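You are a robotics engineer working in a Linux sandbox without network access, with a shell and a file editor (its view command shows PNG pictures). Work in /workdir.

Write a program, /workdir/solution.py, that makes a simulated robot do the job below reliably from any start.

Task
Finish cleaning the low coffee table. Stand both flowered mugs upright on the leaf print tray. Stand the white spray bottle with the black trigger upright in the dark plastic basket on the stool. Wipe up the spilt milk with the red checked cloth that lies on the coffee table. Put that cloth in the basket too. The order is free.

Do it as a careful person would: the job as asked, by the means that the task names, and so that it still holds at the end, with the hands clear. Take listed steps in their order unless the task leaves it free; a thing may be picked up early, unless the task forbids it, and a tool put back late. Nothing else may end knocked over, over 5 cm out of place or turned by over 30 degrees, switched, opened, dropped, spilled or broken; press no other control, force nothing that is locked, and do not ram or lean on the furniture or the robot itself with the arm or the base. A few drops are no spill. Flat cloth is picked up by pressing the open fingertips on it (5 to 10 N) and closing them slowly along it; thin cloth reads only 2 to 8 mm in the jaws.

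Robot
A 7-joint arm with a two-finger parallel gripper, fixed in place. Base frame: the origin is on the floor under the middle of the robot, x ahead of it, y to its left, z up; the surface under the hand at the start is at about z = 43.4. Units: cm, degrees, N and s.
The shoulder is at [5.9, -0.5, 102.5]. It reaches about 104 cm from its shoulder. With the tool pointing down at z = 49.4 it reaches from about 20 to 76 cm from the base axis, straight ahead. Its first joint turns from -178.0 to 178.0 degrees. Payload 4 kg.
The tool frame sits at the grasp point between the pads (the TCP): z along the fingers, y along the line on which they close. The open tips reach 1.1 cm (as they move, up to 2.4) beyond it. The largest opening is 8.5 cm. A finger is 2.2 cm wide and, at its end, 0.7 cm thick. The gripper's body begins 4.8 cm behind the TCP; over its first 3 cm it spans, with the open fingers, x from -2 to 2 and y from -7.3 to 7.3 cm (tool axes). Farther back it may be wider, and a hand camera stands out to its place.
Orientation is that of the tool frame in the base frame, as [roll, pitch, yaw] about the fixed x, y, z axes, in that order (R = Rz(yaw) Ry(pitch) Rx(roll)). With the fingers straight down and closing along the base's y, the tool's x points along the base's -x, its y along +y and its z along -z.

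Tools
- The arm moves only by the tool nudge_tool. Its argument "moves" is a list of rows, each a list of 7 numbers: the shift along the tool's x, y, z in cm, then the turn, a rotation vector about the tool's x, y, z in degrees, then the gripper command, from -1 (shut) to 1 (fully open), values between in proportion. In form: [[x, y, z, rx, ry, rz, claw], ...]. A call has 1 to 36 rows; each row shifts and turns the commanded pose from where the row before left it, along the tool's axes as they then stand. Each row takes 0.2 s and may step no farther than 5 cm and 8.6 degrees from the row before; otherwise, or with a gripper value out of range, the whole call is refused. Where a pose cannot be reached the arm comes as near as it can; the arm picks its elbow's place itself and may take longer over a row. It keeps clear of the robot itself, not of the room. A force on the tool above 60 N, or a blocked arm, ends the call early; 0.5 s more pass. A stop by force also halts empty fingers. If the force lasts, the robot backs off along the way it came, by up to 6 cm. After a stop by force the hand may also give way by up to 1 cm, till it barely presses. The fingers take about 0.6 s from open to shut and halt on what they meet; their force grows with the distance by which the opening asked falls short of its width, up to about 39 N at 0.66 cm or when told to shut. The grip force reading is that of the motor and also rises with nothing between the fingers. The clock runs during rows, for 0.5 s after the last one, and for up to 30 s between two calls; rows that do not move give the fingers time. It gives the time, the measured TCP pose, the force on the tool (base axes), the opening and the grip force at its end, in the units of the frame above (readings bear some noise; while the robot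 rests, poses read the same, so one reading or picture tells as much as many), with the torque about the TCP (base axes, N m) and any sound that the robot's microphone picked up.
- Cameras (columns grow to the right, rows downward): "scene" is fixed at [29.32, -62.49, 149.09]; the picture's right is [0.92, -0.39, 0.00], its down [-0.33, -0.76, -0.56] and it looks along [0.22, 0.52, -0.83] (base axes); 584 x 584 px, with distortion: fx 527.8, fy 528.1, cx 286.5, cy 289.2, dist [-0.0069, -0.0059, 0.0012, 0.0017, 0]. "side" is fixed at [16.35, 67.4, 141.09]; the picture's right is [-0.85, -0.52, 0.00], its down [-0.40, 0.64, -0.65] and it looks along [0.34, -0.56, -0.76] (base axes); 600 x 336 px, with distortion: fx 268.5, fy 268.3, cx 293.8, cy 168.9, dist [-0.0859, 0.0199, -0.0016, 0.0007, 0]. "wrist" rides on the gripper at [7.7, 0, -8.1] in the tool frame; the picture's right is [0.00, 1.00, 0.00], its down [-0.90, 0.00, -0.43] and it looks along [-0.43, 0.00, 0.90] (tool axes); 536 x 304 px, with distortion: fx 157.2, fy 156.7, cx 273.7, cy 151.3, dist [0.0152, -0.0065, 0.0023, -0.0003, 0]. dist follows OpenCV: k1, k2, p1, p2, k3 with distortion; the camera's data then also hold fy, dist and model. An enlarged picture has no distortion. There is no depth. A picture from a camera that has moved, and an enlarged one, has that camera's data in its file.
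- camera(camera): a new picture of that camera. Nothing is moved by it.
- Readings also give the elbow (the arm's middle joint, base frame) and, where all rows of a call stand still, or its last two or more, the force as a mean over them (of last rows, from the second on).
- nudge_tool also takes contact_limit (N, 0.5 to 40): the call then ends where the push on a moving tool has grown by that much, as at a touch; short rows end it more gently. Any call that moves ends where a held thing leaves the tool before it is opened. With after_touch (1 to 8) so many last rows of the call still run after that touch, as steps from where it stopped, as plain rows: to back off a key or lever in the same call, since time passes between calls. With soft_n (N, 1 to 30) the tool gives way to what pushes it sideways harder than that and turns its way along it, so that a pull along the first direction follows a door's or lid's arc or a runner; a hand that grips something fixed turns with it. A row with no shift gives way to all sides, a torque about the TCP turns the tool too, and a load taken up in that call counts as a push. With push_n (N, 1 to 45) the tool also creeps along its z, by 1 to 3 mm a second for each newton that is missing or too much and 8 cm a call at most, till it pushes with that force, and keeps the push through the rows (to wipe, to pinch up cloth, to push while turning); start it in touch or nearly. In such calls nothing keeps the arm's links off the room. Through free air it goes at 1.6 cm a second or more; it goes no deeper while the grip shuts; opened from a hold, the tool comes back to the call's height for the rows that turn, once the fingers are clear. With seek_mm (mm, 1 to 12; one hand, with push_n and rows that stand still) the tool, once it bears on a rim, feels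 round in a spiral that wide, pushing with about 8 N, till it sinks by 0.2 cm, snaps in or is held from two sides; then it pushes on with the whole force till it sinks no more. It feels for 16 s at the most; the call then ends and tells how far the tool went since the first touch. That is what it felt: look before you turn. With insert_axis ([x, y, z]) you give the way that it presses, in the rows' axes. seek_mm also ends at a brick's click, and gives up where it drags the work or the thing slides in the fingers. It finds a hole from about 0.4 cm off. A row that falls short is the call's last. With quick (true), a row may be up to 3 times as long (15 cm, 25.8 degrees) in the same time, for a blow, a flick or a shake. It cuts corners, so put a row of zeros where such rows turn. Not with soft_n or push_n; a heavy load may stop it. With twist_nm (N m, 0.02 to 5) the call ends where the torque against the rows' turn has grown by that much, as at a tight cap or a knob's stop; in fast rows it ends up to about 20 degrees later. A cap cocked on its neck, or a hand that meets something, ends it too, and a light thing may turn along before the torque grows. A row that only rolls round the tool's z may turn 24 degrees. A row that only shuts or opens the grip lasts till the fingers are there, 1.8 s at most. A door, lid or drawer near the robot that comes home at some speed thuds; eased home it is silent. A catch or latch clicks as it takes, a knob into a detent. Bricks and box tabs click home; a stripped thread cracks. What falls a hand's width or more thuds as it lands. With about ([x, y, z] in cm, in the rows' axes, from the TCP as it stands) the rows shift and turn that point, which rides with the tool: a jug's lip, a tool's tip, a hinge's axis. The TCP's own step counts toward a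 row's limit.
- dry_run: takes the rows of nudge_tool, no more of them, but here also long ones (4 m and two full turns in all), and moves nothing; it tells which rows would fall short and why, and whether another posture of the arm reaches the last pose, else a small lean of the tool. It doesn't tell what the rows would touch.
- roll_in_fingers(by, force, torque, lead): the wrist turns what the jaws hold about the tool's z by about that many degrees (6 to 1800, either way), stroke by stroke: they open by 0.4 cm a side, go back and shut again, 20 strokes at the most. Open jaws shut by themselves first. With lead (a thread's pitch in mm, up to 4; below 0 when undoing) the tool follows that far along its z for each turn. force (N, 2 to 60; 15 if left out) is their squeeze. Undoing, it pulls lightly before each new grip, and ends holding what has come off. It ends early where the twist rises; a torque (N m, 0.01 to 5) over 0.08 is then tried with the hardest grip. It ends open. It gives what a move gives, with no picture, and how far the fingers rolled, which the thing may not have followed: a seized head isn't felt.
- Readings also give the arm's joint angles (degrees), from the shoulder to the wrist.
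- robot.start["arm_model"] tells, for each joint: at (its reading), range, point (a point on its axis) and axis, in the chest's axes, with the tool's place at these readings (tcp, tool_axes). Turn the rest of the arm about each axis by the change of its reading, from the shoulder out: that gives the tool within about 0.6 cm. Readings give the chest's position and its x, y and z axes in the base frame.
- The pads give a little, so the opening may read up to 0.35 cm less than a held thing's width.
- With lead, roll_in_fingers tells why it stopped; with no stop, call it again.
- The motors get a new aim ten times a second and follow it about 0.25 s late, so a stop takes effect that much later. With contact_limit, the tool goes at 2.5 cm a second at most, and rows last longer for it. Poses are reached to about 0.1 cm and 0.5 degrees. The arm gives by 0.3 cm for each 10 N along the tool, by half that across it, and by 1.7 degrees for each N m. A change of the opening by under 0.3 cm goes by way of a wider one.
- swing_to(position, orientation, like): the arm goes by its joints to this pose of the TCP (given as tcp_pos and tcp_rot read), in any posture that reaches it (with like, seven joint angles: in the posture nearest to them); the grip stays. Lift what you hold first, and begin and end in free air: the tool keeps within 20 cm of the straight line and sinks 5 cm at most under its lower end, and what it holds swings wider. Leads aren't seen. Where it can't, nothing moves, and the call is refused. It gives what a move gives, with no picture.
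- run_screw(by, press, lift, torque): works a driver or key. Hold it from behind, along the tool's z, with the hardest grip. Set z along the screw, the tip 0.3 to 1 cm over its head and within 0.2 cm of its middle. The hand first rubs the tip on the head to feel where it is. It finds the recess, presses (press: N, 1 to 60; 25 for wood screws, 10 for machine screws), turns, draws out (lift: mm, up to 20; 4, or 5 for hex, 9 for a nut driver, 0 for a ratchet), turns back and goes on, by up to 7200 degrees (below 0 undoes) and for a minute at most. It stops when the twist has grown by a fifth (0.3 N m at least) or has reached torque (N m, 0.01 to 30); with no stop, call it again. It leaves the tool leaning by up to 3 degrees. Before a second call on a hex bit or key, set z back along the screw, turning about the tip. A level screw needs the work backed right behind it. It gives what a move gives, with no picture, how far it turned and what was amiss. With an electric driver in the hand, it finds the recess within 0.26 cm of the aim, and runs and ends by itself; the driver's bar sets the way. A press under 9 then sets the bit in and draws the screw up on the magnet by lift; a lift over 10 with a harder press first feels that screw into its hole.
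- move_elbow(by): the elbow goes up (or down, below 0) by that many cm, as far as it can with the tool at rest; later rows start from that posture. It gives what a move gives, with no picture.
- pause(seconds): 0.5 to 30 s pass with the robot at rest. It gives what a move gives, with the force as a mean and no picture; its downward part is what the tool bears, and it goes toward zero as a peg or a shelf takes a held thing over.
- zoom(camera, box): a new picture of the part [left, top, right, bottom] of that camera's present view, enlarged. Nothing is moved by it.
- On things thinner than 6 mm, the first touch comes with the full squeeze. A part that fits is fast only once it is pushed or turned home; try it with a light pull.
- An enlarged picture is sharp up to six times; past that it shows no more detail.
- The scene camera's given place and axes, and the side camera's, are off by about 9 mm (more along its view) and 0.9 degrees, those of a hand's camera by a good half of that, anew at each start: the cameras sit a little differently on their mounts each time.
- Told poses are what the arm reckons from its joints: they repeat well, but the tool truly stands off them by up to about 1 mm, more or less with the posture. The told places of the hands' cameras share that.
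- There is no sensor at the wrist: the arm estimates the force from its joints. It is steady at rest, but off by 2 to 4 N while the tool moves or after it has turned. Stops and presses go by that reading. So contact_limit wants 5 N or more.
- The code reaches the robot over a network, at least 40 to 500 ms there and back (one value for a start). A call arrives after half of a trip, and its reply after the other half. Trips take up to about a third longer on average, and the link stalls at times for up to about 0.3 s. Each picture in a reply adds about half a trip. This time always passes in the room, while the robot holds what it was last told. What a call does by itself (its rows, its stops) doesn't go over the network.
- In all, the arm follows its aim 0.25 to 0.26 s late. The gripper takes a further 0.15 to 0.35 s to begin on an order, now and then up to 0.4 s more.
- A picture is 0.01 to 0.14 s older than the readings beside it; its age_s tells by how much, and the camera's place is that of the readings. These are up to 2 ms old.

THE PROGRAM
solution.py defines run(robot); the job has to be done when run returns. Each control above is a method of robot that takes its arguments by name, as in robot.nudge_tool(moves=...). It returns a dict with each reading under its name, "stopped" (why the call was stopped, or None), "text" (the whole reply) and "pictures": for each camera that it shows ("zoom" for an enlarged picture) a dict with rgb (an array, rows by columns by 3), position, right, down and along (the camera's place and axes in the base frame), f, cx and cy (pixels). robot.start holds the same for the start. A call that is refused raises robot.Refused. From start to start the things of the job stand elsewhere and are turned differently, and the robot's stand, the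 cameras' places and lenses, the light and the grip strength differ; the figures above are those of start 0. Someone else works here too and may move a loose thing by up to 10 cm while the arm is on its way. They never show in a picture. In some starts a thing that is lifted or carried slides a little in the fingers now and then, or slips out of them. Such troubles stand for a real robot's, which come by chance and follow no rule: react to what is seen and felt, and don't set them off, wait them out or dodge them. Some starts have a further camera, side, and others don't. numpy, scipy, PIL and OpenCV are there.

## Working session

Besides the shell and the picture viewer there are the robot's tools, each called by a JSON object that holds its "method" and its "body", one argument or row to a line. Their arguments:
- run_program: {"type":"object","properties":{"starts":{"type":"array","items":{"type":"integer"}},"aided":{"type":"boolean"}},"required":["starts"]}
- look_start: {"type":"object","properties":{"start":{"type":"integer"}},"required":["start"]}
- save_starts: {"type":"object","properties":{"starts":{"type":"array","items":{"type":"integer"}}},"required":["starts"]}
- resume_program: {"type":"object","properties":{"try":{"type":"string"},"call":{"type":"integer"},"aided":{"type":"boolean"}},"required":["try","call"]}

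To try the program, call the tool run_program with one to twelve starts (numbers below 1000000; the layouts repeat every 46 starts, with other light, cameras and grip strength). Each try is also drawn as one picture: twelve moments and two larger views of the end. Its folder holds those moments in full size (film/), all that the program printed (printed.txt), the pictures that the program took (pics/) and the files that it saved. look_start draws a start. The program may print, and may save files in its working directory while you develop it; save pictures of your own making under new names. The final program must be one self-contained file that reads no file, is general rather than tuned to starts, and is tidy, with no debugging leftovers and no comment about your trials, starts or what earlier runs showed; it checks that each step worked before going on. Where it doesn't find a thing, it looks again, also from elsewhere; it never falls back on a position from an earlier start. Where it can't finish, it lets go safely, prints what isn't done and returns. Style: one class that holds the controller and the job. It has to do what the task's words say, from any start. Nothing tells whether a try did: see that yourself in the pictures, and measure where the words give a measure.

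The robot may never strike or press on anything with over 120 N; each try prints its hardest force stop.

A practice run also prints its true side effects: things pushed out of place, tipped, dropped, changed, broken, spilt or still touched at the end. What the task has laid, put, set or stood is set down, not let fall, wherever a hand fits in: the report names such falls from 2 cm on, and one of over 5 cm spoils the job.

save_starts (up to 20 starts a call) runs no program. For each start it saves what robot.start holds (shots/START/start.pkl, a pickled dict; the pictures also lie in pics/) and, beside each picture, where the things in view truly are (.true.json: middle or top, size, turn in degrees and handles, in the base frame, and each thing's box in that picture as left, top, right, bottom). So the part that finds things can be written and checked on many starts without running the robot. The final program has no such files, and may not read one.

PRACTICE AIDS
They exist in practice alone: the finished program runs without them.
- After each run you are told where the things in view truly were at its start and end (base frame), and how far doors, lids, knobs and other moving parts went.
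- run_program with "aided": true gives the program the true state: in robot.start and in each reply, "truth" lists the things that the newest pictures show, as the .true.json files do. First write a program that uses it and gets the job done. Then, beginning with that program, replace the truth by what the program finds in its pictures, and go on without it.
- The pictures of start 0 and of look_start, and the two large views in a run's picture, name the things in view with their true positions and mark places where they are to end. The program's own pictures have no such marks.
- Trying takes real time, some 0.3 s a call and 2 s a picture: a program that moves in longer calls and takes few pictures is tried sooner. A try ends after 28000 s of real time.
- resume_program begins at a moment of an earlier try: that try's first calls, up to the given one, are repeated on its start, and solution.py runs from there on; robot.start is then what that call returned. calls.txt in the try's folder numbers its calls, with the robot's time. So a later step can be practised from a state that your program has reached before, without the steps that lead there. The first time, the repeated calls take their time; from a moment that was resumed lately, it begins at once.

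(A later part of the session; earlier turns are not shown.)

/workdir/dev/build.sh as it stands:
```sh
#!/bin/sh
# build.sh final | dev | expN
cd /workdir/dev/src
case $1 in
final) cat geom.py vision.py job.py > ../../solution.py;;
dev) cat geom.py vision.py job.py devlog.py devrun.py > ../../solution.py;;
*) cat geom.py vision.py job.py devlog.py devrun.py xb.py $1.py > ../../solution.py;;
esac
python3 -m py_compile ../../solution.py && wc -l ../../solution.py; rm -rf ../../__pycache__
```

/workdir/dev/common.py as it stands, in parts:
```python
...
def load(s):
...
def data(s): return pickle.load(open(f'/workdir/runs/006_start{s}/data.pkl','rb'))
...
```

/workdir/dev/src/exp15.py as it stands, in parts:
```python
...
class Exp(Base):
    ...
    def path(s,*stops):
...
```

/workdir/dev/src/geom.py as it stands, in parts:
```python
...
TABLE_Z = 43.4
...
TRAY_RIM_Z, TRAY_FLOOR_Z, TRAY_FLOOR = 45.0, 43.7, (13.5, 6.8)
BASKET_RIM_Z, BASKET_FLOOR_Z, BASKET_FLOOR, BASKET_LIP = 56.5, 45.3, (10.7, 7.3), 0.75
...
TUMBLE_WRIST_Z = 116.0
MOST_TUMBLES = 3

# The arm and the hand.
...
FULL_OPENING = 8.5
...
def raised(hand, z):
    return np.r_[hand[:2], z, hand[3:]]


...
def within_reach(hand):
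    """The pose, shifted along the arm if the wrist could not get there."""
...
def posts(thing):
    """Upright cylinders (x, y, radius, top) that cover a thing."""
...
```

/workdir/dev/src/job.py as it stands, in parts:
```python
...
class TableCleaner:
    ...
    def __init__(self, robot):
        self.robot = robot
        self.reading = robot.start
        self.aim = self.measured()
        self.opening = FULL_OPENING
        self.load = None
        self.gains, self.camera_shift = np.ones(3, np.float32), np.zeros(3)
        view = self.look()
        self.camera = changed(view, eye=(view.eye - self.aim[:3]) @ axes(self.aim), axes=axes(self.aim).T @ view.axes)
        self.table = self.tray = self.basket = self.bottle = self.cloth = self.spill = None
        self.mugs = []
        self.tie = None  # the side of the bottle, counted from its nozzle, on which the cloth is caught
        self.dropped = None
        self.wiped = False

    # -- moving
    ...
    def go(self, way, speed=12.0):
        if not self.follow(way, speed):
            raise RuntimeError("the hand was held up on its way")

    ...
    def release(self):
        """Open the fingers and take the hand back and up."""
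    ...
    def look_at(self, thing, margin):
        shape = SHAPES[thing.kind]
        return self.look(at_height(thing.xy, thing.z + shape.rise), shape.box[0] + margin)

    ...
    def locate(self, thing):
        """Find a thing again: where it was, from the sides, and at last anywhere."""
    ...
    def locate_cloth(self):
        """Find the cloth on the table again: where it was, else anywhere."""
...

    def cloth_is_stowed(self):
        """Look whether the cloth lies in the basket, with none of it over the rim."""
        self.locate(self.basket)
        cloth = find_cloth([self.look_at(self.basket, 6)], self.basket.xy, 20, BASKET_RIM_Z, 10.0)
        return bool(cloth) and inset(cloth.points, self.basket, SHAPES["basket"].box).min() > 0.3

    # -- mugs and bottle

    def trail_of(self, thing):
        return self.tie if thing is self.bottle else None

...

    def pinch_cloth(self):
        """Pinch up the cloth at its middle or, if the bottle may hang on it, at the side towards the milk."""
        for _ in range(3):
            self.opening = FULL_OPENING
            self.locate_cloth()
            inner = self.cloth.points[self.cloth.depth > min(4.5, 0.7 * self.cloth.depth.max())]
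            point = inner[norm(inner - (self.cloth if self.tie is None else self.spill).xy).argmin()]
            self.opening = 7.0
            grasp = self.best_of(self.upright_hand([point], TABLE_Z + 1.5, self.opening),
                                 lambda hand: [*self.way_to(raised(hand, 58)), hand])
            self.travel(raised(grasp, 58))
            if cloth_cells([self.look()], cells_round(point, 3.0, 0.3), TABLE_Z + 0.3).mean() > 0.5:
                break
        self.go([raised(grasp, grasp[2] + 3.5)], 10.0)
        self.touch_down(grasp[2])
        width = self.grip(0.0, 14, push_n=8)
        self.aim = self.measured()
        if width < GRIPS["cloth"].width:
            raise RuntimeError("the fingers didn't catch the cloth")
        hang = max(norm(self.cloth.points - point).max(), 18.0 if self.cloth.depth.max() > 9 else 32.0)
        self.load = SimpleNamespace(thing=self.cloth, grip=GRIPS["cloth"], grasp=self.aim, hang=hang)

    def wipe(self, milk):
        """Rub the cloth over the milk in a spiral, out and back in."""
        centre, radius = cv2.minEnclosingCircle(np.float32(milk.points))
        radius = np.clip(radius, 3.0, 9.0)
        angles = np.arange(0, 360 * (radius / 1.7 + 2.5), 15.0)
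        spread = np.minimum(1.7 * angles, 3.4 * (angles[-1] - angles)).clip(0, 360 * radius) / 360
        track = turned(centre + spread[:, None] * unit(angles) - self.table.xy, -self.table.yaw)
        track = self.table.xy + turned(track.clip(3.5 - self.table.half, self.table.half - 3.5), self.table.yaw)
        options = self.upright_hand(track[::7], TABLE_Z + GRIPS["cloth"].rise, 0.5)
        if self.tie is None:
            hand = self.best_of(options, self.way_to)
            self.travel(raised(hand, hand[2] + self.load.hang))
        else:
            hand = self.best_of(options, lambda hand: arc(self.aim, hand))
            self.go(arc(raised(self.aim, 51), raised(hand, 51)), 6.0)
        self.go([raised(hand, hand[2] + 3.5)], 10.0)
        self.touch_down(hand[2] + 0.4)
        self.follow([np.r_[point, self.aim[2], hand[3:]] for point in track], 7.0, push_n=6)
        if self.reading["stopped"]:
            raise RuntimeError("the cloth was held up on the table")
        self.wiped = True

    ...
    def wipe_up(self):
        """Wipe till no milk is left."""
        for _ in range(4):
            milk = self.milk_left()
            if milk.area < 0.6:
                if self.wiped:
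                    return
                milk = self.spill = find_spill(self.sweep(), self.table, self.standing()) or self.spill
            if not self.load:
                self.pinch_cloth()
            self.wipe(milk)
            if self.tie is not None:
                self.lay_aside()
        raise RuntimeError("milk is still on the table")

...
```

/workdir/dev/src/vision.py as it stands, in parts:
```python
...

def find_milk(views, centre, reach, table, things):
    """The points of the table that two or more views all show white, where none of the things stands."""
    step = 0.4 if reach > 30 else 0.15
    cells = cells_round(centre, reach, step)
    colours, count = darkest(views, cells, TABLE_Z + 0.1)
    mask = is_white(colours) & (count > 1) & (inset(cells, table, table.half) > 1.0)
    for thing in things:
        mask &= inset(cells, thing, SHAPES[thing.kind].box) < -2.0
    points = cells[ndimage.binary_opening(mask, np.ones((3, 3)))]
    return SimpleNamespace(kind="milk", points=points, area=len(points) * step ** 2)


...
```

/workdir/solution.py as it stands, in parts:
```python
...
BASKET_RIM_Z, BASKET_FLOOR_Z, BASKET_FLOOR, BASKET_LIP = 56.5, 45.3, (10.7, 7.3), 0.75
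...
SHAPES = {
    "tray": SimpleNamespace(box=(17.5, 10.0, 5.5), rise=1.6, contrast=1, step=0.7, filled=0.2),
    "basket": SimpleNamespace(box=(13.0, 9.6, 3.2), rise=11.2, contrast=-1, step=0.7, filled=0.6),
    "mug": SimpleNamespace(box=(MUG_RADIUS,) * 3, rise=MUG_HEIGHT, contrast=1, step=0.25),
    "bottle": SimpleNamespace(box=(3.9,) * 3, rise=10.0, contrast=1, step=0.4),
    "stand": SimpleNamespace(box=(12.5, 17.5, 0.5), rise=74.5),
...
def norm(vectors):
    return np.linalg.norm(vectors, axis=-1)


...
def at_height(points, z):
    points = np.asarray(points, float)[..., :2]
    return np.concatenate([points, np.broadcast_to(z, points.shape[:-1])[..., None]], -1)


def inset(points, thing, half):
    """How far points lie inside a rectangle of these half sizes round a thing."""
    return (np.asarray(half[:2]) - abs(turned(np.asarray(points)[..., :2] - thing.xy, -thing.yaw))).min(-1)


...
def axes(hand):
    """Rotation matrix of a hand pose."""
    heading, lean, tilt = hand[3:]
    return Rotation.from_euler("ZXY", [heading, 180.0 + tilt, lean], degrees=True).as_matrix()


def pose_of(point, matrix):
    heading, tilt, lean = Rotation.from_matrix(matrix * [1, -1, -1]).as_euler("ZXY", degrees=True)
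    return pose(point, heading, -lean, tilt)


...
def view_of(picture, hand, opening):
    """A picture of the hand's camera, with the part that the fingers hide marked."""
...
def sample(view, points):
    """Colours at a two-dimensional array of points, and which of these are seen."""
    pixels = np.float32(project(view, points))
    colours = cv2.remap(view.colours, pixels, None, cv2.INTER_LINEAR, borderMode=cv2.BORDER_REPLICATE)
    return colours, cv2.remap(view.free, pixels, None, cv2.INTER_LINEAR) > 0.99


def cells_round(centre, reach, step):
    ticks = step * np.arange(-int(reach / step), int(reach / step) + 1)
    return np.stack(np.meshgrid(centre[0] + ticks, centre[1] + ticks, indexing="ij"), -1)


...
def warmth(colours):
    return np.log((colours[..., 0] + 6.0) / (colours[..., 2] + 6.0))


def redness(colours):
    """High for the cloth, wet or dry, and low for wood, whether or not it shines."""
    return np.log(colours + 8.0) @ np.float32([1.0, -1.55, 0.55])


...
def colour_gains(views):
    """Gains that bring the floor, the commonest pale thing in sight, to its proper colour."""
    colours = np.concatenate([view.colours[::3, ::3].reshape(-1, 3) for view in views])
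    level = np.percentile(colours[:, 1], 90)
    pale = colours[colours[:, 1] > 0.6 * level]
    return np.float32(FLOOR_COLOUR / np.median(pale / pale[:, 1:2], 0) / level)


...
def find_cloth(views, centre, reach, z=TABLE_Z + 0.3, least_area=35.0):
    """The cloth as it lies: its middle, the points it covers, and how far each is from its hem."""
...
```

View /workdir/dev/a.png

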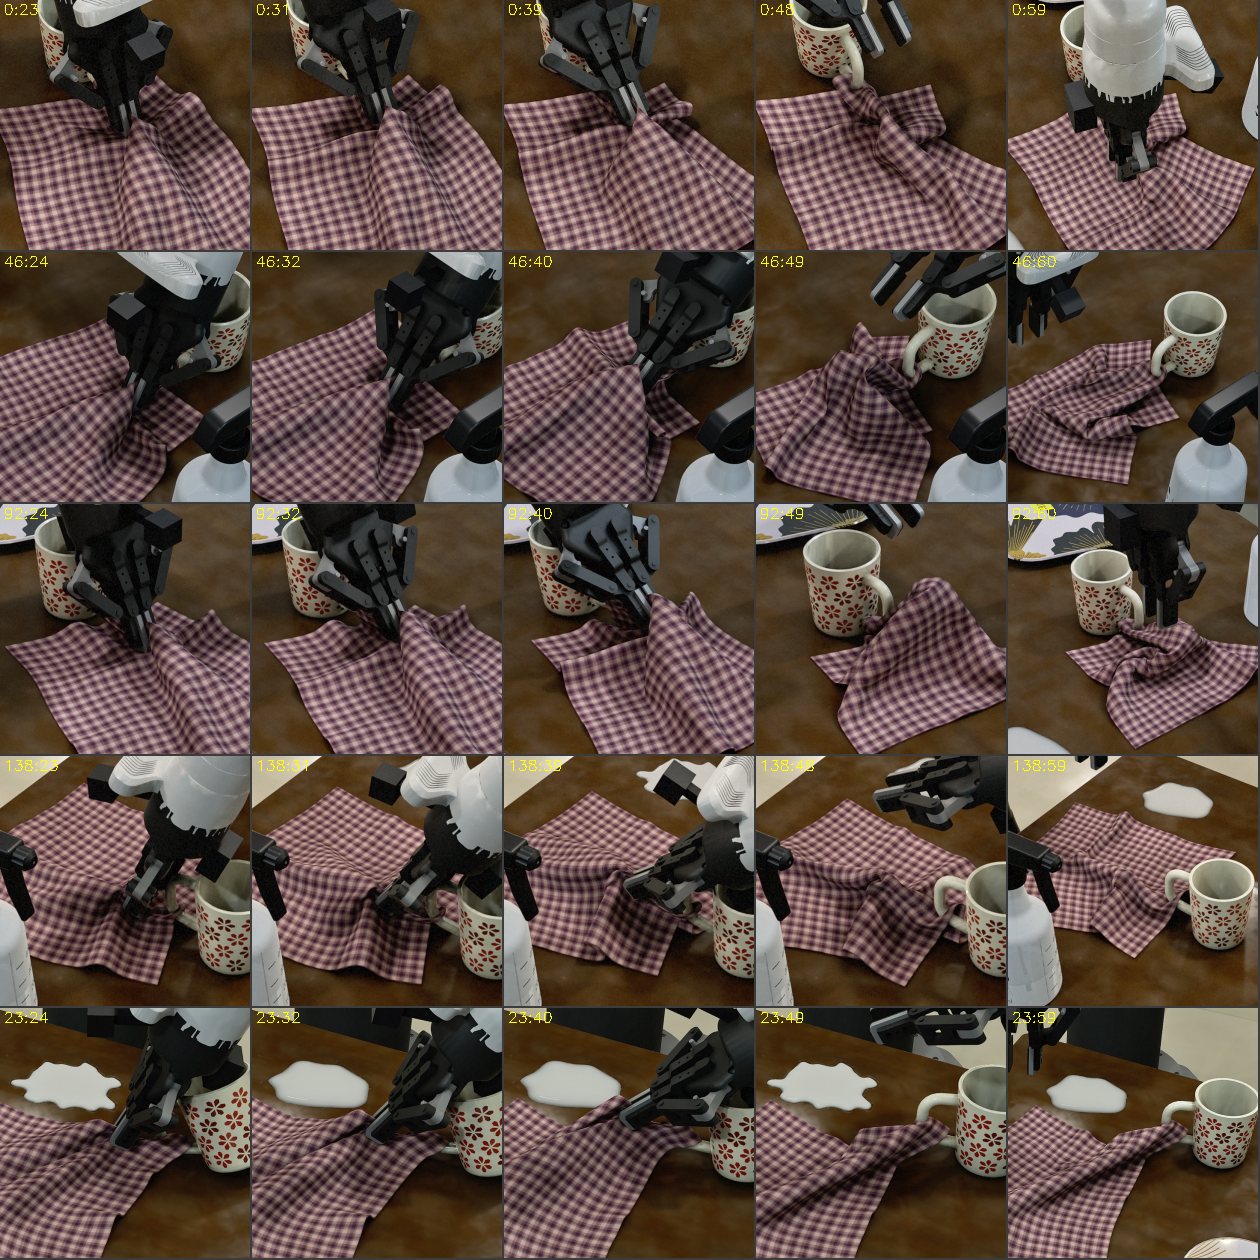

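```bash
cd /workdir/dev; sh build.sh final; cat rl.py | head -30; cat > c1.py <<'E'
import sys,glob,pickle,json;sys.path.insert(0,'..');sys.dont_write_bytecode=True
from solution import *
R=[]
for f in sorted(glob.glob('../runs/03[128]_start*/data.pkl')):
    D=pickle.load(open(f,'rb'));b=None
    for x in D:
        if x.get('thing') is not None and x['thing'].kind=='basket': b=x
        if 'cloth_is_stowed/look_at' in x['tag']:
            r=x['reading'];h=pose_of(r['tcp_pos'],Rotation.from_euler('xyz',r['tcp_rot'],degrees=True).as_matrix())
            v=view_of(x['pic'],h,8.5);v.colours*=b['gains'];v.eye+=v.axes@b['shift']
            R.append((f.split('/')[2],v,b['thing']))
pickle.dump(R,open('stow.pkl','wb'))
for n,v,b in R:
    c=find_cloth([v],b.xy,20,BASKET_RIM_Z,1.0)
    print(n[9:],c and (round(len(c.points)*.16),round(inset(c.points,b,SHAPES['basket'].box).min(),1)),end='; ')
E
python3 c1.py
```

```text
1408 ../../solution.py
# run-data helpers (Spy format)
import pickle,glob,re,sys
exec(open('/workdir/dev/src/geom.py').read()+open('/workdir/dev/src/vision.py').read())
def starts(r): return sorted(int(p.split('start')[-1]) for p in glob.glob(f'/workdir/runs/{r:03d}_start*'))
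def D(r,s):
    d=pickle.load(open(f'/workdir/runs/{r:03d}_start{s}/data.pkl','rb'))
    g=[x for x in d if 'gains' in x]
    for x in d:
        if g: x.setdefault('gains',g[-1]['gains']);x.setdefault('shift',g[-1]['shift'])
    return d
def hand(d): return pose_of(d['reading']['tcp_pos'],Rotation.from_euler('xyz',d['reading']['tcp_rot'],degrees=True).as_matrix())
def V(d):
    v=view_of(d['pic'],hand(d),d['reading']['gripper_width']);v.colours*=d['gains'];v.eye+=v.axes@d['shift'];return v
def T(d):
    out=[]
    for t in (d['truth'] or []):
        k={'flowered mug':'mug','spray bottle':'bottle','leaf print tray':'tray','plastic basket':'basket','checked cloth':'cloth'}.get(t['name'])
        if not k: continue
        th=SimpleNamespace(kind=k,xy=np.array(t.get('centre',t.get('top')))[:2],yaw=t.get('yaw',0)+{'bottle':180,'basket':90}.get(k,0),z=t.get('foot_top_z',[43.4])[0],tilt=t.get('tilt',0))
        if k=='mug': th.xy=th.xy-1.95*unit(th.yaw)
        if k=='basket': th.z=BASKET_FLOOR_Z
        if k=='tray': th.z=TABLE_Z
        out.append(th)
    return out
def sheet(ims,cols,w=400,path='/workdir/dev/a.png'):
    out=[]
    for im in ims:
        im=np.atleast_3d(im);im=np.uint8(np.clip(im*(255 if im.dtype==bool else 1),0,255));im=np.repeat(im,3//im.shape[2],2)
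        k=w/im.shape[1];out.append(cv2.resize(im,(w,int(im.shape[0]*k)),interpolation=cv2.INTER_AREA))
    h=max(i.shape[0] for i in out);out=[np.pad(i,((0,h-i.shape[0]+2),(0,2),(0,0)),constant_values=60) for i in out]
1 (35, np.float64(4.6)); 14 (45, np.float64(4.5)); 28 (36, np.float64(4.1)); 50 (42, np.float64(3.8)); 58 (43, np.float64(4.9)); 61 (32, np.float64(5.3)); 62 (30, np.float64(5.0)); 63 (37, np.float64(4.8)); 64 (45, np.float64(4.6)); 68 (64, np.float64(4.1)); 78 (58, np.float64(4.5)); 9 (41, np.float64(3.9)); 51 (42, np.float64(4.8)); 59 (46, np.float64(4.4)); 65 (49, np.float64(4.6)); 67 (40, np.float64(4.7)); 71 (48, np.float64(5.0)); 72 (46, np.float64(5.2)); 73 (30, np.float64(5.2)); 75 (34, np.float64(5.0)); 79 (40, np.float64(5.1)); 80 (49, np.float64(4.4)); 81 (55, np.float64(4.1)); 201 (32, np.float64(5.1)); 206 (42, np.float64(4.4)); 211 (39, np.float64(4.6)); 214 (30, np.float64(5.2)); 219 (47, np.float64(4.0)); 241 (11, np.float64(4.6)); 252 (24, np.float64(5.6)); 258 (60, np.float64(3.9)); 291 (36, np.float64(4.2)); 309 (49, np.float64(3.8)); 67 (38, np.float64(4.0)); 76 (37, np.float64(4.8)); 
```

```bash
cd /workdir/dev; cat > c2.py <<'E'
import sys,glob,pickle,json;sys.path.insert(0,'..');sys.dont_write_bytecode=True
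from solution import *
R=pickle.load(open('stow.pkl','rb'))
def pic(d,n):
    f=glob.glob(f'{d}/pics/{n:03d}_*.png')[0];c=json.load(open(f[:-3]+'json'));c={k:np.array(v) if isinstance(v,list) else v for k,v in c.items()};c['rgb']=cv2.imread(f)[...,::-1]
    x=-.43*c['along']-.9*c['down'];z=.9*c['along']-.43*c['down'];x/=norm(x);z/=norm(z)
    return view_of(c,pose_of(c['position']-7.7*x+8.1*z,np.c_[x,np.cross(z,x),z]),8.5)
d='../runs/042_start113';g=colour_gains([pic(d,int(f.split('/')[-1][:3])) for f in sorted(glob.glob(d+'/pics/*wrist.png'))[2:9]])
v=pic(d,207);v.colours*=g;R.append(('042_start113',v,SimpleNamespace(xy=np.array([12.6,-74.3]),yaw=229)))
E_=[]
for f in sorted(glob.glob('../runs/03[128]_start*/data.pkl')):
    D=pickle.load(open(f,'rb'));L=[x for x in D if x.get('thing') is not None and x['thing'].kind=='basket' and 'inspect' in x['tag']]
    k=[i for i,x in enumerate(L) if 'stow' in x['tag']]
    if not k: continue
    x=[x for x in L[:k[0]]][1];r=x['reading'];h=pose_of(r['tcp_pos'],Rotation.from_euler('xyz',r['tcp_rot'],degrees=True).as_matrix())
    v=view_of(x['pic'],h,8.5);v.colours*=x['gains'];v.eye+=v.axes@x['shift'];E_.append((f.split('/')[2],v,x['thing']))
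pickle.dump((R,E_),open('stow2.pkl','wb'))
for n,v,b in R:
    if n[9:] in ('241','113','252','258','62'):
        cells=cells_round(b.xy,14,.3);c,s=sample(v,at_height(cells,48));c=cv2.GaussianBlur(c,(0,0),1.2);m=(inset(cells,b,BASKET_FLOOR)>0)&(warmth(c)>.2)
        print(n,m.sum()*.09,np.median(c[m],0).round(),np.percentile(redness(c[m]),[25,50,75]).round(2),(c[m][:,0]>1.2*c[m][:,1]+5).mean().round(2))
for S in (R,E_):
  for th in (0.08,0.11):
    o=[]
    for n,v,b in S:
        cells=cells_round(b.xy,14,.4);c,s=sample(v,at_height(cells,48));c=cv2.GaussianBlur(c,(0,0),1.5);m=(inset(cells,b,BASKET_FLOOR)>0)&(redness(c)>th)&(warmth(c)>.2)
        o.append(round(m.sum()*.16))
    print(th,sorted(o))
E
python3 c2.py
```

```text
031_start62 112.67999999999999 [22. 16. 12.] [0.08 0.2  0.25] 0.48
038_start241 78.57 [14.  8.  7.] [0.17 0.25 0.3 ] 0.4
038_start252 112.14 [22. 15. 12.] [0.15 0.2  0.25] 0.51
038_start258 155.60999999999999 [44. 31. 25.] [0.12 0.2  0.23] 0.65
042_start113 97.64999999999999 [27. 20. 15.] [0.13 0.18 0.22] 0.36
0.08 [83, 86, 89, 92, 92, 94, 95, 95, 97, 98, 100, 101, 101, 101, 101, 103, 103, 104, 104, 105, 106, 108, 109, 109, 109, 110, 111, 116, 116, 117, 119, 121, 127, 129, 132, 134]
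0.11 [78, 80, 81, 85, 85, 87, 88, 89, 91, 92, 93, 93, 94, 94, 96, 96, 96, 98, 98, 98, 98, 99, 102, 102, 103, 104, 106, 108, 109, 113, 113, 114, 122, 124, 128, 130]
0.08 [0, 0, 0, 0, 0, 0, 0, 0, 0, 0, 0, 0, 0, 0, 0, 0, 0, 0, 0, 0, 0, 0, 0, 0, 0, 0, 0, 0, 0, 0, 0, 0, 1, 1, 1]
0.11 [0, 0, 0, 0, 0, 0, 0, 0, 0, 0, 0, 0, 0, 0, 0, 0, 0, 0, 0, 0, 0, 0, 0, 0, 0, 0, 0, 0, 0, 0, 0, 0, 0, 0, 0]
```

```bash
cd /workdir/dev; cat > ed.py <<'E'
def sub(f,a,b):
    f='/workdir/dev/src/'+f+'.py';s=open(f).read(); assert s.count(a)==1,(f,s.count(a),a); open(f,'w').write(s.replace(a,b))
E
python3 - <<'E'
exec(open('ed.py').read())
sub('vision','''def find_milk(''','''def cloth_in_basket(view, basket):
    """Whether the cloth shows in the shade of the basket, with none of it over the rim."""
    cells = cells_round(basket.xy, 14, 0.4)
    colours = cv2.GaussianBlur(sample(view, at_height(cells, BASKET_FLOOR_Z + 3))[0], (0, 0), 1.5)
    reddish = (redness(colours) > 0.11) & (warmth(colours) > 0.2)
    cloth = find_cloth([view], basket.xy, 20, BASKET_RIM_Z, 10.0)
    over_rim = cloth and inset(cloth.points, basket, SHAPES["basket"].box).min() < 0.3
    return reddish[inset(cells, basket, BASKET_FLOOR) > 0].mean() > 0.1 and not over_rim


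def find_milk(''')
sub('job','''    def cloth_is_stowed(self):
        """Look whether the cloth lies in the basket, with none of it over the rim."""
        self.locate(self.basket)
        cloth = find_cloth([self.look_at(self.basket, 6)], self.basket.xy, 20, BASKET_RIM_Z, 10.0)
        return bool(cloth) and inset(cloth.points, self.basket, SHAPES["basket"].box).min() > 0.3
''','''    def cloth_is_stowed(self):
        self.locate(self.basket)
        return cloth_in_basket(self.look_at(self.basket, 6), self.basket)

    def hem_at_tray(self):
        """The point at which the cloth ends at the tray's rim, and so may be tucked under it; else None."""
        gaps = KDTree(np.array(posts(self.tray))[:, :2]).query(self.cloth.points)[0]
        lies_on_tray = inset(self.cloth.points, self.tray, TRAY_FLOOR).max() > 0
        return self.cloth.points[gaps < 1.5].mean(0) if gaps.min() < 1.5 and not lies_on_tray else None
''')
sub('job','''    def pinch_cloth(self):
        """Pinch up the cloth at its middle or, if the bottle may hang on it, at the side towards the milk."""
''','''    def pinch_cloth(self, towards=None):
        """Pinch up the cloth at its middle, or at the side towards a point."""
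''')
sub('job','''norm(inner - (self.cloth if self.tie is None else self.spill).xy).argmin()''','''norm(inner - (self.cloth.xy if towards is None else towards)).argmin()''')
sub('job','''    def wipe(self, milk):''','''    def free_hem(self):
        """Draw the hem up from the tray's rim and lay it back, so that it can't drag the tray along."""
        self.locate(self.tray)
        self.locate_cloth()
        while (hem := self.hem_at_tray()) is not None and self.hem_lifts < MOST_HEM_LIFTS:
            self.pinch_cloth(hem)
            self.hem_lifts += 1
            out = np.r_[hem - self.aim[:2], 0, 0, 0, 0]
            self.go([within_reach(raised(self.aim + share * out, TABLE_Z + up))
                     for share, up in ((0.3, 7), (0.6, 13), (-0.8, 13), (-0.8, 4))], 4.5)
            self.release()
            self.opening = FULL_OPENING
            self.locate_cloth()

    def wipe(self, milk):''')
sub('job','''                self.pinch_cloth()
            self.wipe(milk)''','''                self.pinch_cloth(None if self.tie is None else self.spill.xy)
            self.wipe(milk)''')
sub('job','''        self.wiped = False
''','''        self.hem_lifts = 0
        self.wiped = False
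''')
sub('geom','MOST_TUMBLES = 3\n','MOST_TUMBLES, MOST_HEM_LIFTS = 3, 2\n')
sub('job','''        """Wipe till no milk is left."""
''','''        """Wipe till no milk is left."""
        if self.tie is not None and not self.wiped:
            self.free_hem()
''')
E
sh build.sh dev
```

```text
1537 ../../solution.py
```

{"method": "run_program", "body": {
  "starts": [118,164,210,123,124,125,126,127]
}}

```text
start 118: the program ran to its end; ended at 665 s after 352 calls; force stops 0; side effects: none; picture: runs/045_start118/film.png
truly, at the start (base frame, cm): flowered mug middle [26.5, 66.8, 47.7], turned 125.0 degrees; leaf print tray top [62.3, 53.0, 43.7], turned -67.0 degrees; flowered mug middle [23.5, 38.5, 47.7], turned -107.0 degrees; spray bottle middle [61.9, 20.0, 52.0], turned -90.0 degrees; plastic basket top [52.2, -10.1, 45.3], turned -88.0 degrees; checked cloth middle [47.3, 24.9, 43.6], its own corners [[33.8, 38.4, 43.5], [33.6, 12.4, 43.5], [59.9, 12.2, 43.6], [60.0, 37.8, 44.3]], 100% lying open; plastic basket middle [52.2, -10.1, 50.7], turned -88.0 degrees; spray head middle [61.9, 20.8, 54.6], turned -90.0 degrees; black spray nozzle middle [61.9, 25.9, 64.0], turned to 90.0 degrees (shut 0.0, open 90.0); black spray trigger middle [61.9, 24.8, 60.6], turned to -0.0 degrees (shut 0.0, open 22.0)
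truly, at the end (base frame, cm): flowered mug middle [64.2, 45.6, 48.0], turned 11.0 degrees; leaf print tray top [60.5, 51.2, 43.7], turned -71.0 degrees; flowered mug middle [58.1, 57.6, 47.7], turned 179.0 degrees; spray bottle middle [47.1, -10.4, 54.0], turned 126.0 degrees; plastic basket top [52.2, -10.1, 45.3], turned -89.0 degrees; checked cloth middle [56.3, -8.8, 47.2], its own corners [[48.5, -9.2, 45.3], [55.6, -2.7, 46.1], [46.0, -3.2, 45.4], [59.5, -17.4, 45.6]], 23% lying open; plastic basket middle [52.2, -10.1, 50.7], turned -89.0 degrees; spray head middle [47.5, -11.1, 56.6], turned 126.0 degrees; black spray nozzle middle [50.3, -15.5, 66.0], turned to 90.0 degrees (shut 0.0, open 90.0)
truly, parts that move: black spray nozzle turns from 0 (shut) to 90 (open) degrees: 90 at the start, 90 to 90 on the way, 90 at the end; black spray trigger turns from 0 (shut) to 22 (open) degrees: -0 at the start, -0 to -0 on the way, -0 at the end
mug onto the tray: no upright mug is in sight

start 164: the program ran to its end; ended at 757 s after 430 calls; force stops 0; side effects: none; picture: runs/045_start164/film.png
truly, at the start (base frame, cm): flowered mug middle [26.5, 66.8, 47.7], turned 125.0 degrees; leaf print tray top [62.3, 53.0, 43.7], turned -67.0 degrees; flowered mug middle [23.5, 38.5, 47.7], turned -107.0 degrees; spray bottle middle [61.9, 20.0, 52.0], turned -90.0 degrees; plastic basket top [52.2, -10.1, 45.3], turned -88.0 degrees; checked cloth middle [47.3, 24.9, 43.6], its own corners [[33.8, 38.4, 43.5], [33.6, 12.4, 43.5], [59.9, 12.2, 43.6], [60.0, 37.8, 44.3]], 100% lying open; plastic basket middle [52.2, -10.1, 50.7], turned -88.0 degrees; spray head middle [61.9, 20.8, 54.6], turned -90.0 degrees; black spray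 nozzle middle [61.9, 25.9, 64.0], turned to 90.0 degrees (shut 0.0, open 90.0); black spray trigger middle [61.9, 24.8, 60.6], turned to -0.0 degrees (shut 0.0, open 22.0)
truly, at the end (base frame, cm): flowered mug middle [59.1, 57.2, 48.0], turned 56.0 degrees; leaf print tray top [60.2, 49.9, 43.7], turned -71.0 degrees; flowered mug middle [60.8, 42.5, 48.0], turned -141.0 degrees; spray bottle middle [47.3, -9.6, 53.9], turned 96.0 degrees; plastic basket top [52.2, -10.1, 45.3], turned -88.0 degrees; checked cloth middle [56.8, -10.8, 46.9], its own corners [[57.2, -13.1, 45.4], [60.2, -6.6, 45.4], [50.1, -5.1, 45.4], [56.5, -12.7, 45.7]], 22% lying open; plastic basket middle [52.2, -10.1, 50.7], turned -88.0 degrees; spray head middle [47.4, -10.4, 56.5], turned 96.0 degrees; black spray nozzle middle [47.9, -15.5, 65.9], turned to 90.0 degrees (shut 0.0, open 90.0); black spray trigger middle [47.8, -14.4, 62.5], turned to -0.0 degrees (shut 0.0, open 22.0)
truly, parts that move: black spray nozzle turns from 0 (shut) to 90 (open) degrees: 90 at the start, 90 to 90 on the way, 90 at the end; black spray trigger turns from 0 (shut) to 22 (open) degrees: -0 at the start, -0 to -0 on the way, -0 at the end
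mug onto the tray: the mug slipped out of the fingers
mug onto the tray: the mug slipped out of the fingers
milk wiped up: the hand was held up on its way
milk wiped up: the hand was held up on its way

start 210: the program ran to its end; ended at 780 s after 514 calls; force stops 0; side effects: mug tipped; picture: runs/045_start210/film.png
truly, at the start (base frame, cm): flowered mug middle [26.6, 66.8, 47.7], turned 125.0 degrees; leaf print tray top [62.3, 53.0, 43.7], turned -67.0 degrees; flowered mug middle [23.5, 38.5, 47.7], turned -107.0 degrees; spray bottle middle [61.9, 20.0, 52.0], turned -90.0 degrees; plastic basket top [52.2, -10.1, 45.3], turned -89.0 degrees; checked cloth middle [47.3, 24.8, 43.6], its own corners [[33.8, 38.4, 43.5], [33.6, 12.4, 43.5], [59.9, 12.1, 43.6], [60.0, 37.8, 44.3]], 100% lying open; plastic basket middle [52.2, -10.1, 50.7], turned -89.0 degrees; black spray nozzle middle [61.9, 25.9, 64.0], turned to 90.0 degrees (shut 0.0, open 90.0); black spray trigger middle [61.9, 24.8, 60.6], turned to -0.0 degrees (shut 0.0, open 22.0)
truly, at the end (base frame, cm): flowered mug middle [70.7, 62.0, 46.8], turned 64.0 degrees; leaf print tray top [60.8, 51.3, 43.7], turned -70.0 degrees; flowered mug middle [61.7, 44.3, 48.0], turned -141.0 degrees; spray bottle middle [47.4, -10.4, 53.9], turned 125.0 degrees; plastic basket top [52.2, -10.1, 45.3], turned -89.0 degrees; checked cloth middle [56.9, -9.1, 47.5], its own corners [[57.9, -13.1, 45.6], [56.9, -4.2, 45.4], [46.1, -6.1, 45.4], [57.1, -16.4, 48.0]], 25% lying open; plastic basket middle [52.2, -10.1, 50.7], turned -89.0 degrees; spray head middle [47.8, -11.0, 56.5], turned 125.0 degrees; black spray nozzle middle [50.8, -15.2, 65.9], turned to 89.9 degrees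 (shut 0.0, open 90.0); black spray trigger middle [50.2, -14.3, 62.5], turned to -0.0 degrees (shut 0.0, open 22.0)
truly, parts that move: black spray nozzle turns from 0 (shut) to 90 (open) degrees: 90 at the start, 89.9 to 90 on the way, 89.9 at the end; black spray trigger turns from 0 (shut) to 22 (open) degrees: -0 at the start, -0 to -0 on the way, -0 at the end
mug onto the tray: no upright mug is in sight
mug onto the tray: no upright mug is in sight
mug onto the tray: the arm can't get there
mug onto the tray: the arm can't get there
mug onto the tray: the arm can't get there
mug onto the tray: the arm can't get there
Not done: mug onto the tray

start 123: the program ran to its end; ended at 387 s after 250 calls; force stops 0; side effects: none; picture: runs/045_start123/film.png
truly, at the start (base frame, cm): flowered mug middle [78.2, -14.8, 47.7], turned 86.0 degrees; leaf print tray top [42.1, -23.8, 43.7], turned -41.0 degrees; flowered mug middle [63.5, 2.7, 47.7], turned -144.0 degrees; spray bottle middle [41.7, 25.0, 52.0], turned 90.0 degrees; plastic basket top [54.0, 55.4, 45.3], turned 104.0 degrees; checked cloth middle [57.6, 20.3, 43.6], its own corners [[71.1, 6.9, 43.5], [71.1, 32.9, 43.5], [44.9, 32.8, 43.5], [44.9, 7.4, 43.5]], 100% lying open; plastic basket middle [54.0, 55.4, 50.7], turned 104.0 degrees; spray head middle [41.7, 24.2, 54.6], turned 90.0 degrees; black spray nozzle middle [41.7, 19.1, 64.0], turned to 90.0 degrees (shut 0.0, open 90.0); black spray trigger middle [41.7, 20.2, 60.6], turned to -0.0 degrees (shut 0.0, open 22.0)
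truly, at the end (base frame, cm): flowered mug middle [36.5, -18.2, 48.0], turned 119.0 degrees; leaf print tray top [42.1, -23.8, 43.7], turned -41.0 degrees; flowered mug middle [45.7, -29.5, 48.0], turned -131.0 degrees; spray bottle middle [49.1, 54.2, 54.0], turned 172.0 degrees; plastic basket top [54.0, 55.4, 45.3], turned 104.0 degrees; checked cloth middle [57.3, 58.9, 46.9], its own corners [[55.1, 57.2, 45.4], [51.9, 56.7, 45.4], [46.6, 56.6, 45.4], [61.9, 53.2, 47.0]], 21% lying open; plastic basket middle [54.0, 55.4, 50.7], turned 104.0 degrees; spray head middle [49.7, 54.0, 56.6], turned 172.0 degrees; black spray nozzle middle [54.6, 53.0, 66.2], turned to 90.0 degrees (shut 0.0, open 90.0); black spray trigger middle [53.5, 53.3, 62.8], turned to -0.0 degrees (shut 0.0, open 22.0)
truly, parts that move: black spray nozzle turns from 0 (shut) to 90 (open) degrees: 90 at the start, 90 to 90 on the way, 90 at the end; black spray trigger turns from 0 (shut) to 22 (open) degrees: -0 at the start, -0 to -0 on the way, -0 at the end

start 124: the program ran to its end; ended at 412 s after 242 calls; force stops 0; side effects: none; picture: runs/045_start124/film.png
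truly, at the start (base frame, cm): flowered mug middle [44.2, 64.2, 47.7], turned -119.0 degrees; leaf print tray top [71.1, 47.3, 43.7], turned 73.0 degrees; flowered mug middle [48.6, 28.4, 47.7], turned -93.0 degrees; spray bottle middle [78.5, 5.0, 52.0], turned -90.0 degrees; plastic basket top [67.2, -25.1, 45.3], turned -89.0 degrees; checked cloth middle [62.4, 9.7, 43.6], its own corners [[49.1, 23.3, 43.5], [48.7, -2.5, 43.5], [75.0, -2.8, 43.5], [75.4, 22.4, 43.5]], 100% lying open; plastic basket middle [67.2, -25.1, 50.7], turned -89.0 degrees; black spray nozzle middle [78.5, 10.9, 64.0], turned to 90.0 degrees (shut 0.0, open 90.0); black spray trigger middle [78.5, 9.8, 60.6], turned to -0.0 degrees (shut 0.0, open 22.0); spray head middle [78.5, 5.8, 54.6], turned -90.0 degrees
truly, at the end (base frame, cm): flowered mug middle [68.0, 40.3, 48.0], turned -147.0 degrees; leaf print tray top [71.1, 47.3, 43.7], turned 73.0 degrees; flowered mug middle [74.8, 52.9, 48.0], turned -13.0 degrees; spray bottle middle [62.2, -25.5, 54.0], turned 135.0 degrees; plastic basket top [67.2, -25.1, 45.3], turned -89.0 degrees; checked cloth middle [72.0, -24.8, 47.2], its own corners [[66.7, -25.3, 45.4], [67.1, -22.8, 45.4], [60.1, -22.3, 45.4], [76.8, -22.3, 46.4]], 21% lying open; plastic basket middle [67.2, -25.1, 50.7], turned -89.0 degrees; spray head middle [62.7, -26.1, 56.6], turned 135.0 degrees; black spray nozzle middle [66.4, -30.1, 65.9], turned to 90.0 degrees (shut 0.0, open 90.0); black spray trigger middle [65.6, -29.1, 62.6], turned to -0.0 degrees (shut 0.0, open 22.0)
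truly, parts that move: black spray nozzle turns from 0 (shut) to 90 (open) degrees: 90 at the start, 90 to 90 on the way, 90 at the end; black spray trigger turns from 0 (shut) to 22 (open) degrees: -0 at the start, -0 to -0 on the way, -0 at the end

start 125: the program ran to its end; ended at 338 s after 207 calls; force stops 0; side effects: none; picture: runs/045_start125/film.png
truly, at the start (base frame, cm): flowered mug middle [48.7, 55.4, 47.7], turned 90.0 degrees; leaf print tray top [76.4, 31.4, 43.7], turned -84.0 degrees; flowered mug middle [46.3, 16.0, 47.7], turned -134.0 degrees; spray bottle middle [77.0, 5.0, 52.0], turned -90.0 degrees; plastic basket top [58.8, -41.6, 45.3], turned -166.0 degrees; checked cloth middle [57.1, -5.2, 43.5], its own corners [[43.8, 8.5, 43.5], [43.4, -17.5, 43.5], [69.7, -18.3, 43.5], [70.1, 7.8, 43.5]], 100% lying open; plastic basket middle [58.8, -41.6, 50.7], turned -166.0 degrees
truly, at the end (base frame, cm): flowered mug middle [78.9, 25.1, 48.0], turned -1.0 degrees; leaf print tray top [76.4, 31.4, 43.7], turned -84.0 degrees; flowered mug middle [73.9, 37.3, 48.0], turned -172.0 degrees; spray bottle middle [60.2, -46.6, 53.9], turned 139.0 degrees; plastic basket top [58.8, -41.6, 45.3], turned -166.0 degrees; checked cloth middle [58.9, -36.1, 47.7], its own corners [[53.2, -35.0, 45.4], [55.3, -36.0, 45.4], [61.2, -35.6, 45.4], [59.7, -34.9, 45.7]], 17% lying open; plastic basket middle [58.8, -41.6, 50.7], turned -166.0 degrees; leaf print tray middle [76.4, 31.4, 44.2], turned -84.0 degrees
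truly, parts that move: black spray nozzle turns from 0 (shut) to 90 (open) degrees: 90 at the start, 90 to 90 on the way, 90 at the end; black spray trigger turns from 0 (shut) to 22 (open) degrees: -0 at the start, -0 to -0 on the way, -0 at the end

start 126: the program ran to its end; ended at 344 s after 196 calls; force stops 0; side effects: none; picture: runs/045_start126/film.png
truly, at the start (base frame, cm): flowered mug middle [69.9, -16.9, 47.7], turned 177.0 degrees; leaf print tray top [39.3, -8.3, 43.7], turned 0.0 degrees; flowered mug middle [74.4, -6.5, 47.7], turned 161.0 degrees; spray bottle middle [33.0, 12.2, 52.0], turned 90.0 degrees; plastic basket top [53.6, 60.1, 45.3], turned -179.0 degrees; checked cloth middle [52.8, 25.2, 43.5], its own corners [[66.2, 11.5, 43.5], [66.6, 37.5, 43.5], [40.3, 38.3, 43.5], [39.9, 12.2, 43.5]], 100% lying open; plastic basket middle [53.6, 60.1, 50.7], turned -179.0 degrees; spray head middle [33.0, 11.4, 54.6], turned 90.0 degrees; black spray nozzle middle [33.0, 6.3, 64.0], turned to 90.0 degrees (shut 0.0, open 90.0); black spray trigger middle [33.0, 7.4, 60.6], turned to -0.0 degrees (shut 0.0, open 22.0)
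truly, at the end (base frame, cm): flowered mug middle [31.7, -7.2, 48.0], turned 147.0 degrees; leaf print tray top [39.3, -8.3, 43.7], turned 0.0 degrees; flowered mug middle [45.6, -6.3, 48.0], turned 95.0 degrees; spray bottle middle [53.7, 55.7, 53.9], turned 48.0 degrees; plastic basket top [53.7, 60.3, 45.3], turned 180.0 degrees; checked cloth middle [56.1, 65.7, 48.1], its own corners [[59.5, 68.5, 45.4], [60.9, 65.3, 45.5], [57.3, 68.6, 45.6], [50.3, 63.0, 45.6]], 15% lying open; plastic basket middle [53.7, 60.3, 50.7], turned 180.0 degrees; leaf print tray middle [39.3, -8.3, 44.2], turned 0.0 degrees
truly, parts that move: black spray nozzle turns from 0 (shut) to 90 (open) degrees: 90 at the start, 90 to 90 on the way, 90 at the end; black spray trigger turns from 0 (shut) to 22 (open) degrees: -0 at the start, -0 to -0 on the way, -0 at the end

start 127: the program ran to its end; ended at 420 s after 218 calls; force stops 0; side effects: none; picture: runs/045_start127/film.png
truly, at the start (base frame, cm): flowered mug middle [40.5, 55.1, 47.7], turned -89.0 degrees; leaf print tray top [72.6, 35.3, 43.7], turned 3.0 degrees; flowered mug middle [53.6, 15.1, 47.7], turned -81.0 degrees; spray bottle middle [77.0, 0.3, 52.0], turned -90.0 degrees; plastic basket top [62.3, -38.5, 45.3], turned -6.0 degrees; checked cloth middle [57.1, -5.2, 43.5], its own corners [[43.8, 8.5, 43.5], [43.4, -17.5, 43.5], [69.7, -18.3, 43.5], [70.1, 7.8, 43.5]], 100% lying open; plastic basket middle [62.3, -38.5, 50.7], turned -6.0 degrees; spray head middle [77.0, 1.1, 54.6], turned -90.0 degrees; black spray nozzle middle [77.0, 6.2, 64.0], turned to 90.0 degrees (shut 0.0, open 90.0)
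truly, at the end (base frame, cm): flowered mug middle [64.9, 34.3, 48.0], turned -150.0 degrees; leaf print tray top [72.6, 35.3, 43.7], turned 3.0 degrees; flowered mug middle [80.8, 35.9, 48.0], turned 10.0 degrees; spray bottle middle [63.1, -33.7, 53.9], turned -31.0 degrees; plastic basket top [62.3, -38.5, 45.3], turned -6.0 degrees; checked cloth middle [61.1, -41.4, 48.0], its own corners [[56.7, -48.7, 45.5], [59.9, -46.1, 45.4], [65.4, -41.2, 45.4], [60.3, -37.2, 45.5]], 15% lying open; plastic basket middle [62.3, -38.5, 50.7], turned -6.0 degrees; leaf print tray middle [72.6, 35.3, 44.2], turned 3.0 degrees
truly, parts that move: black spray nozzle turns from 0 (shut) to 90 (open) degrees: 90 at the start, 90 to 90 on the way, 90 at the end; black spray trigger turns from 0 (shut) to 22 (open) degrees: -0 at the start, -0 to -0 on the way, -0 at the end
```

View /workdir/runs/045_start210/film.png

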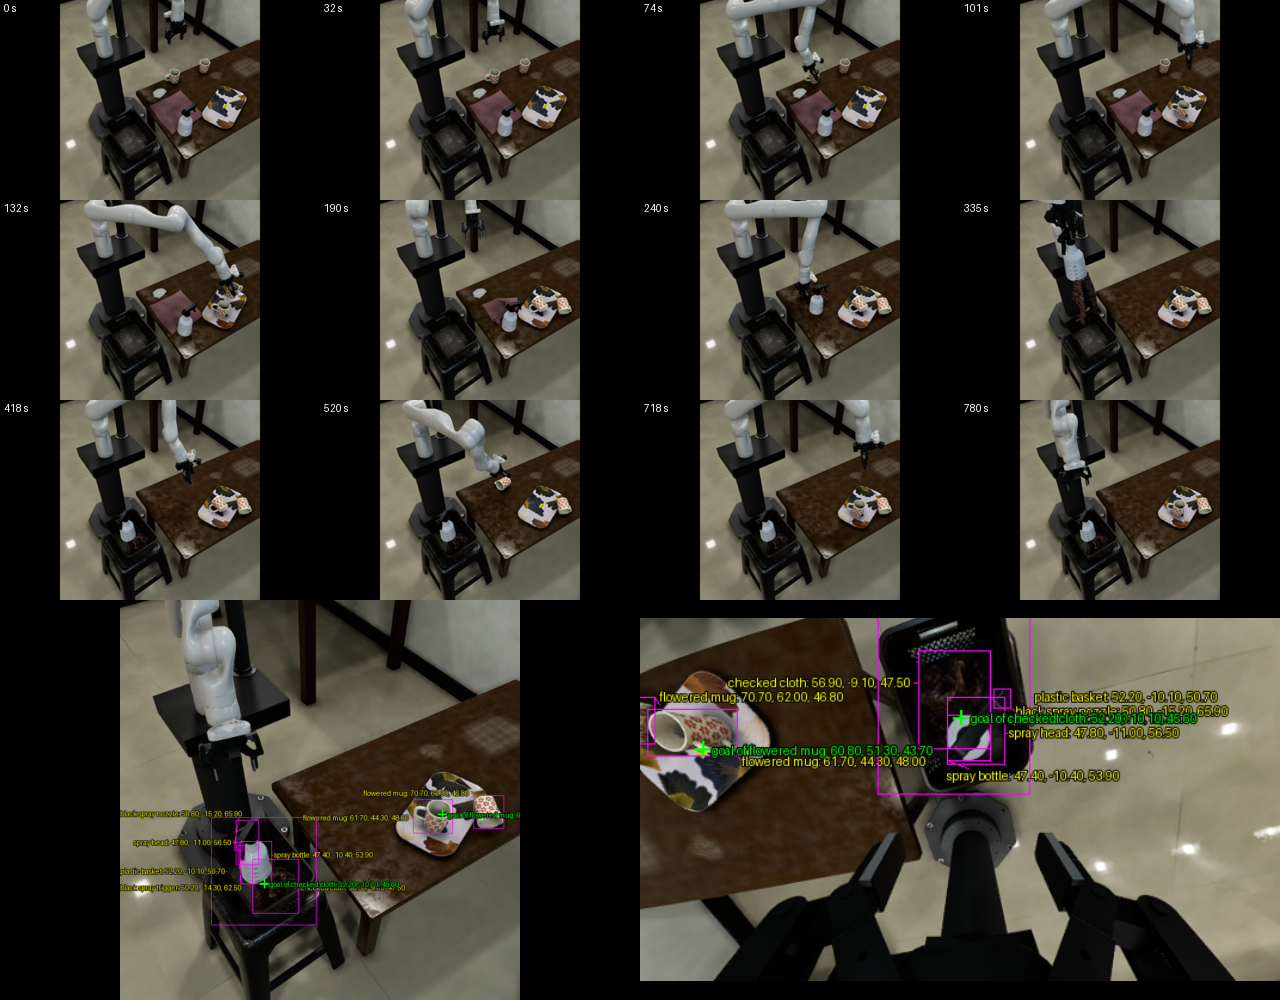

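```bash
cd /workdir/dev; for s in 118 210; do echo == $s; grep -n "SEE tray\|free_hem/go\|free_hem/release/grip\|wipe/go\|wipe/follow" ../runs/045_start$s/log.txt | sed 's/work.attempt.//; s/follow.send//' | cut -c1-135 | sed -n '5,16p'; done
```

```text
== 118
114:   # SEE tray True [62.3 53.1] 113 moved 0.0 score 0.69 sup 0.89 g 0.00  
151:   # SEE tray True [62.4 53.1] 113 moved 0.0 score 0.69 sup 0.88 g 0.01  
166:   # SEE tray True [62.3 53.1] 113 moved 0.0 score 0.69 sup 0.89 g 0.00  
184:129 wipe_up/free_hem/go/ 28  t 250.2 [54.48, 30.88, 47.07] [179.8, -0.1, 53.0] F [-0.8, 0.9, -0.5] w 0.25 4.3 j [37, 86, 8, 65, -17
218:155 wipe_up/wipe/go/ 19  t 306.9 [28.22, 24.78, 50.56] [179.9, 0.3, 77.8] F [0.6, -0.1, 0.0] w 0.19 31.7 j [44, 77, -5, 117, -20, -
219:156 wipe_up/wipe/go/ 3  t 308.4 [28.26, 24.84, 49.04] [179.9, 0.3, 77.8] F [1.1, -0.6, -0.4] w 0.19 31.2 j [44, 80, -5, 115, -20, -
222:158 wipe_up/wipe/ 36 {'push_n': 6} t 320.3 [33.26, 24.62, 45.95] [-179.8, 0.2, 78.0] F [-0.5, -1.6, 3.4] w 0.19 32.0 j [40, 83, -2,
223:159 wipe_up/wipe/ 36 {'push_n': 6} t 328.4 [28.53, 22.5, 45.95] [-179.5, 0.2, 78.1] F [-3.8, 0.5, 6.7] w 0.19 31.6 j [42, 84, -2, 1
224:160 wipe_up/wipe/ 5 {'push_n': 6} t 330.2 [28.35, 25.05, 45.96] [-179.9, -0.3, 78.1] F [-0.3, 3.0, 4.8] w 0.19 31.9 j [46, 84, -2, 
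302:   # SEE tray True [60.6 51.3] 109 moved 2.5 score 0.74 sup 0.95 g 0.01  
337:   # SEE tray True [60.6 51.3] 109 moved 0.0 score 0.70 sup 0.90 g 0.00  
352:   # SEE tray True [60.5 51.4] 109 moved 0.0 score 0.70 sup 0.90 g -0.00  
== 210
129:   # SEE tray True [62.5 53.2] 113 moved 0.0 score 0.71 sup 0.91 g -0.03  
144:   # SEE tray True [62.6 53.1] 113 moved 0.1 score 0.71 sup 0.89 g -0.02  
162:115 wipe_up/free_hem/go/ 28  t 178.6 [54.18, 31.71, 46.88] [179.9, 0.0, 23.7] F [1.4, 0.9, 1.7] w 0.21 43.8 j [33, 86, -1, 64, 2, 3
196:141 wipe_up/wipe/go/ 19  t 227.8 [28.1, 24.43, 50.54] [180.0, 0.4, 77.5] F [1.3, -1.7, 0.1] w 0.21 44.1 j [52, 77, 5, 118, 18, -15,
197:142 wipe_up/wipe/go/ 3  t 229.0 [28.25, 24.43, 49.11] [-180.0, 0.3, 77.9] F [-0.5, 0.1, -0.6] w 0.21 43.4 j [52, 79, 5, 116, 18, -1
200:144 wipe_up/wipe/ 36 {'push_n': 6} t 240.3 [33.34, 24.52, 46.04] [180.0, 0.2, 77.5] F [-0.1, -3.3, 5.7] w 0.21 44.1 j [45, 82, 4, 1
201:145 wipe_up/wipe/ 36 {'push_n': 6} t 248.1 [27.2, 21.89, 46.02] [-179.7, -0.1, 77.6] F [-2.5, -0.8, 6.3] w 0.21 43.8 j [52, 85, 8, 
202:146 wipe_up/wipe/ 7 {'push_n': 6} t 250.1 [28.27, 24.78, 46.02] [-179.9, -0.4, 77.7] F [1.3, 1.3, 6.9] w 0.21 44.1 j [53, 84, 6, 11
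310:   # SEE tray True [61.  51.5] 110 moved 2.3 score 0.68 sup 0.92 g -0.03  
354:   # SEE tray True [60.9 51.4] 110 moved 0.1 score 0.66 sup 0.86 g -0.03  
498:   # SEE tray True [61.  51.5] 110 moved 0.1 score 0.65 sup 0.87 g -0.02  
513:   # SEE tray True [61.  51.5] 110 moved 0.0 score 0.65 sup 0.86 g -0.02  
```

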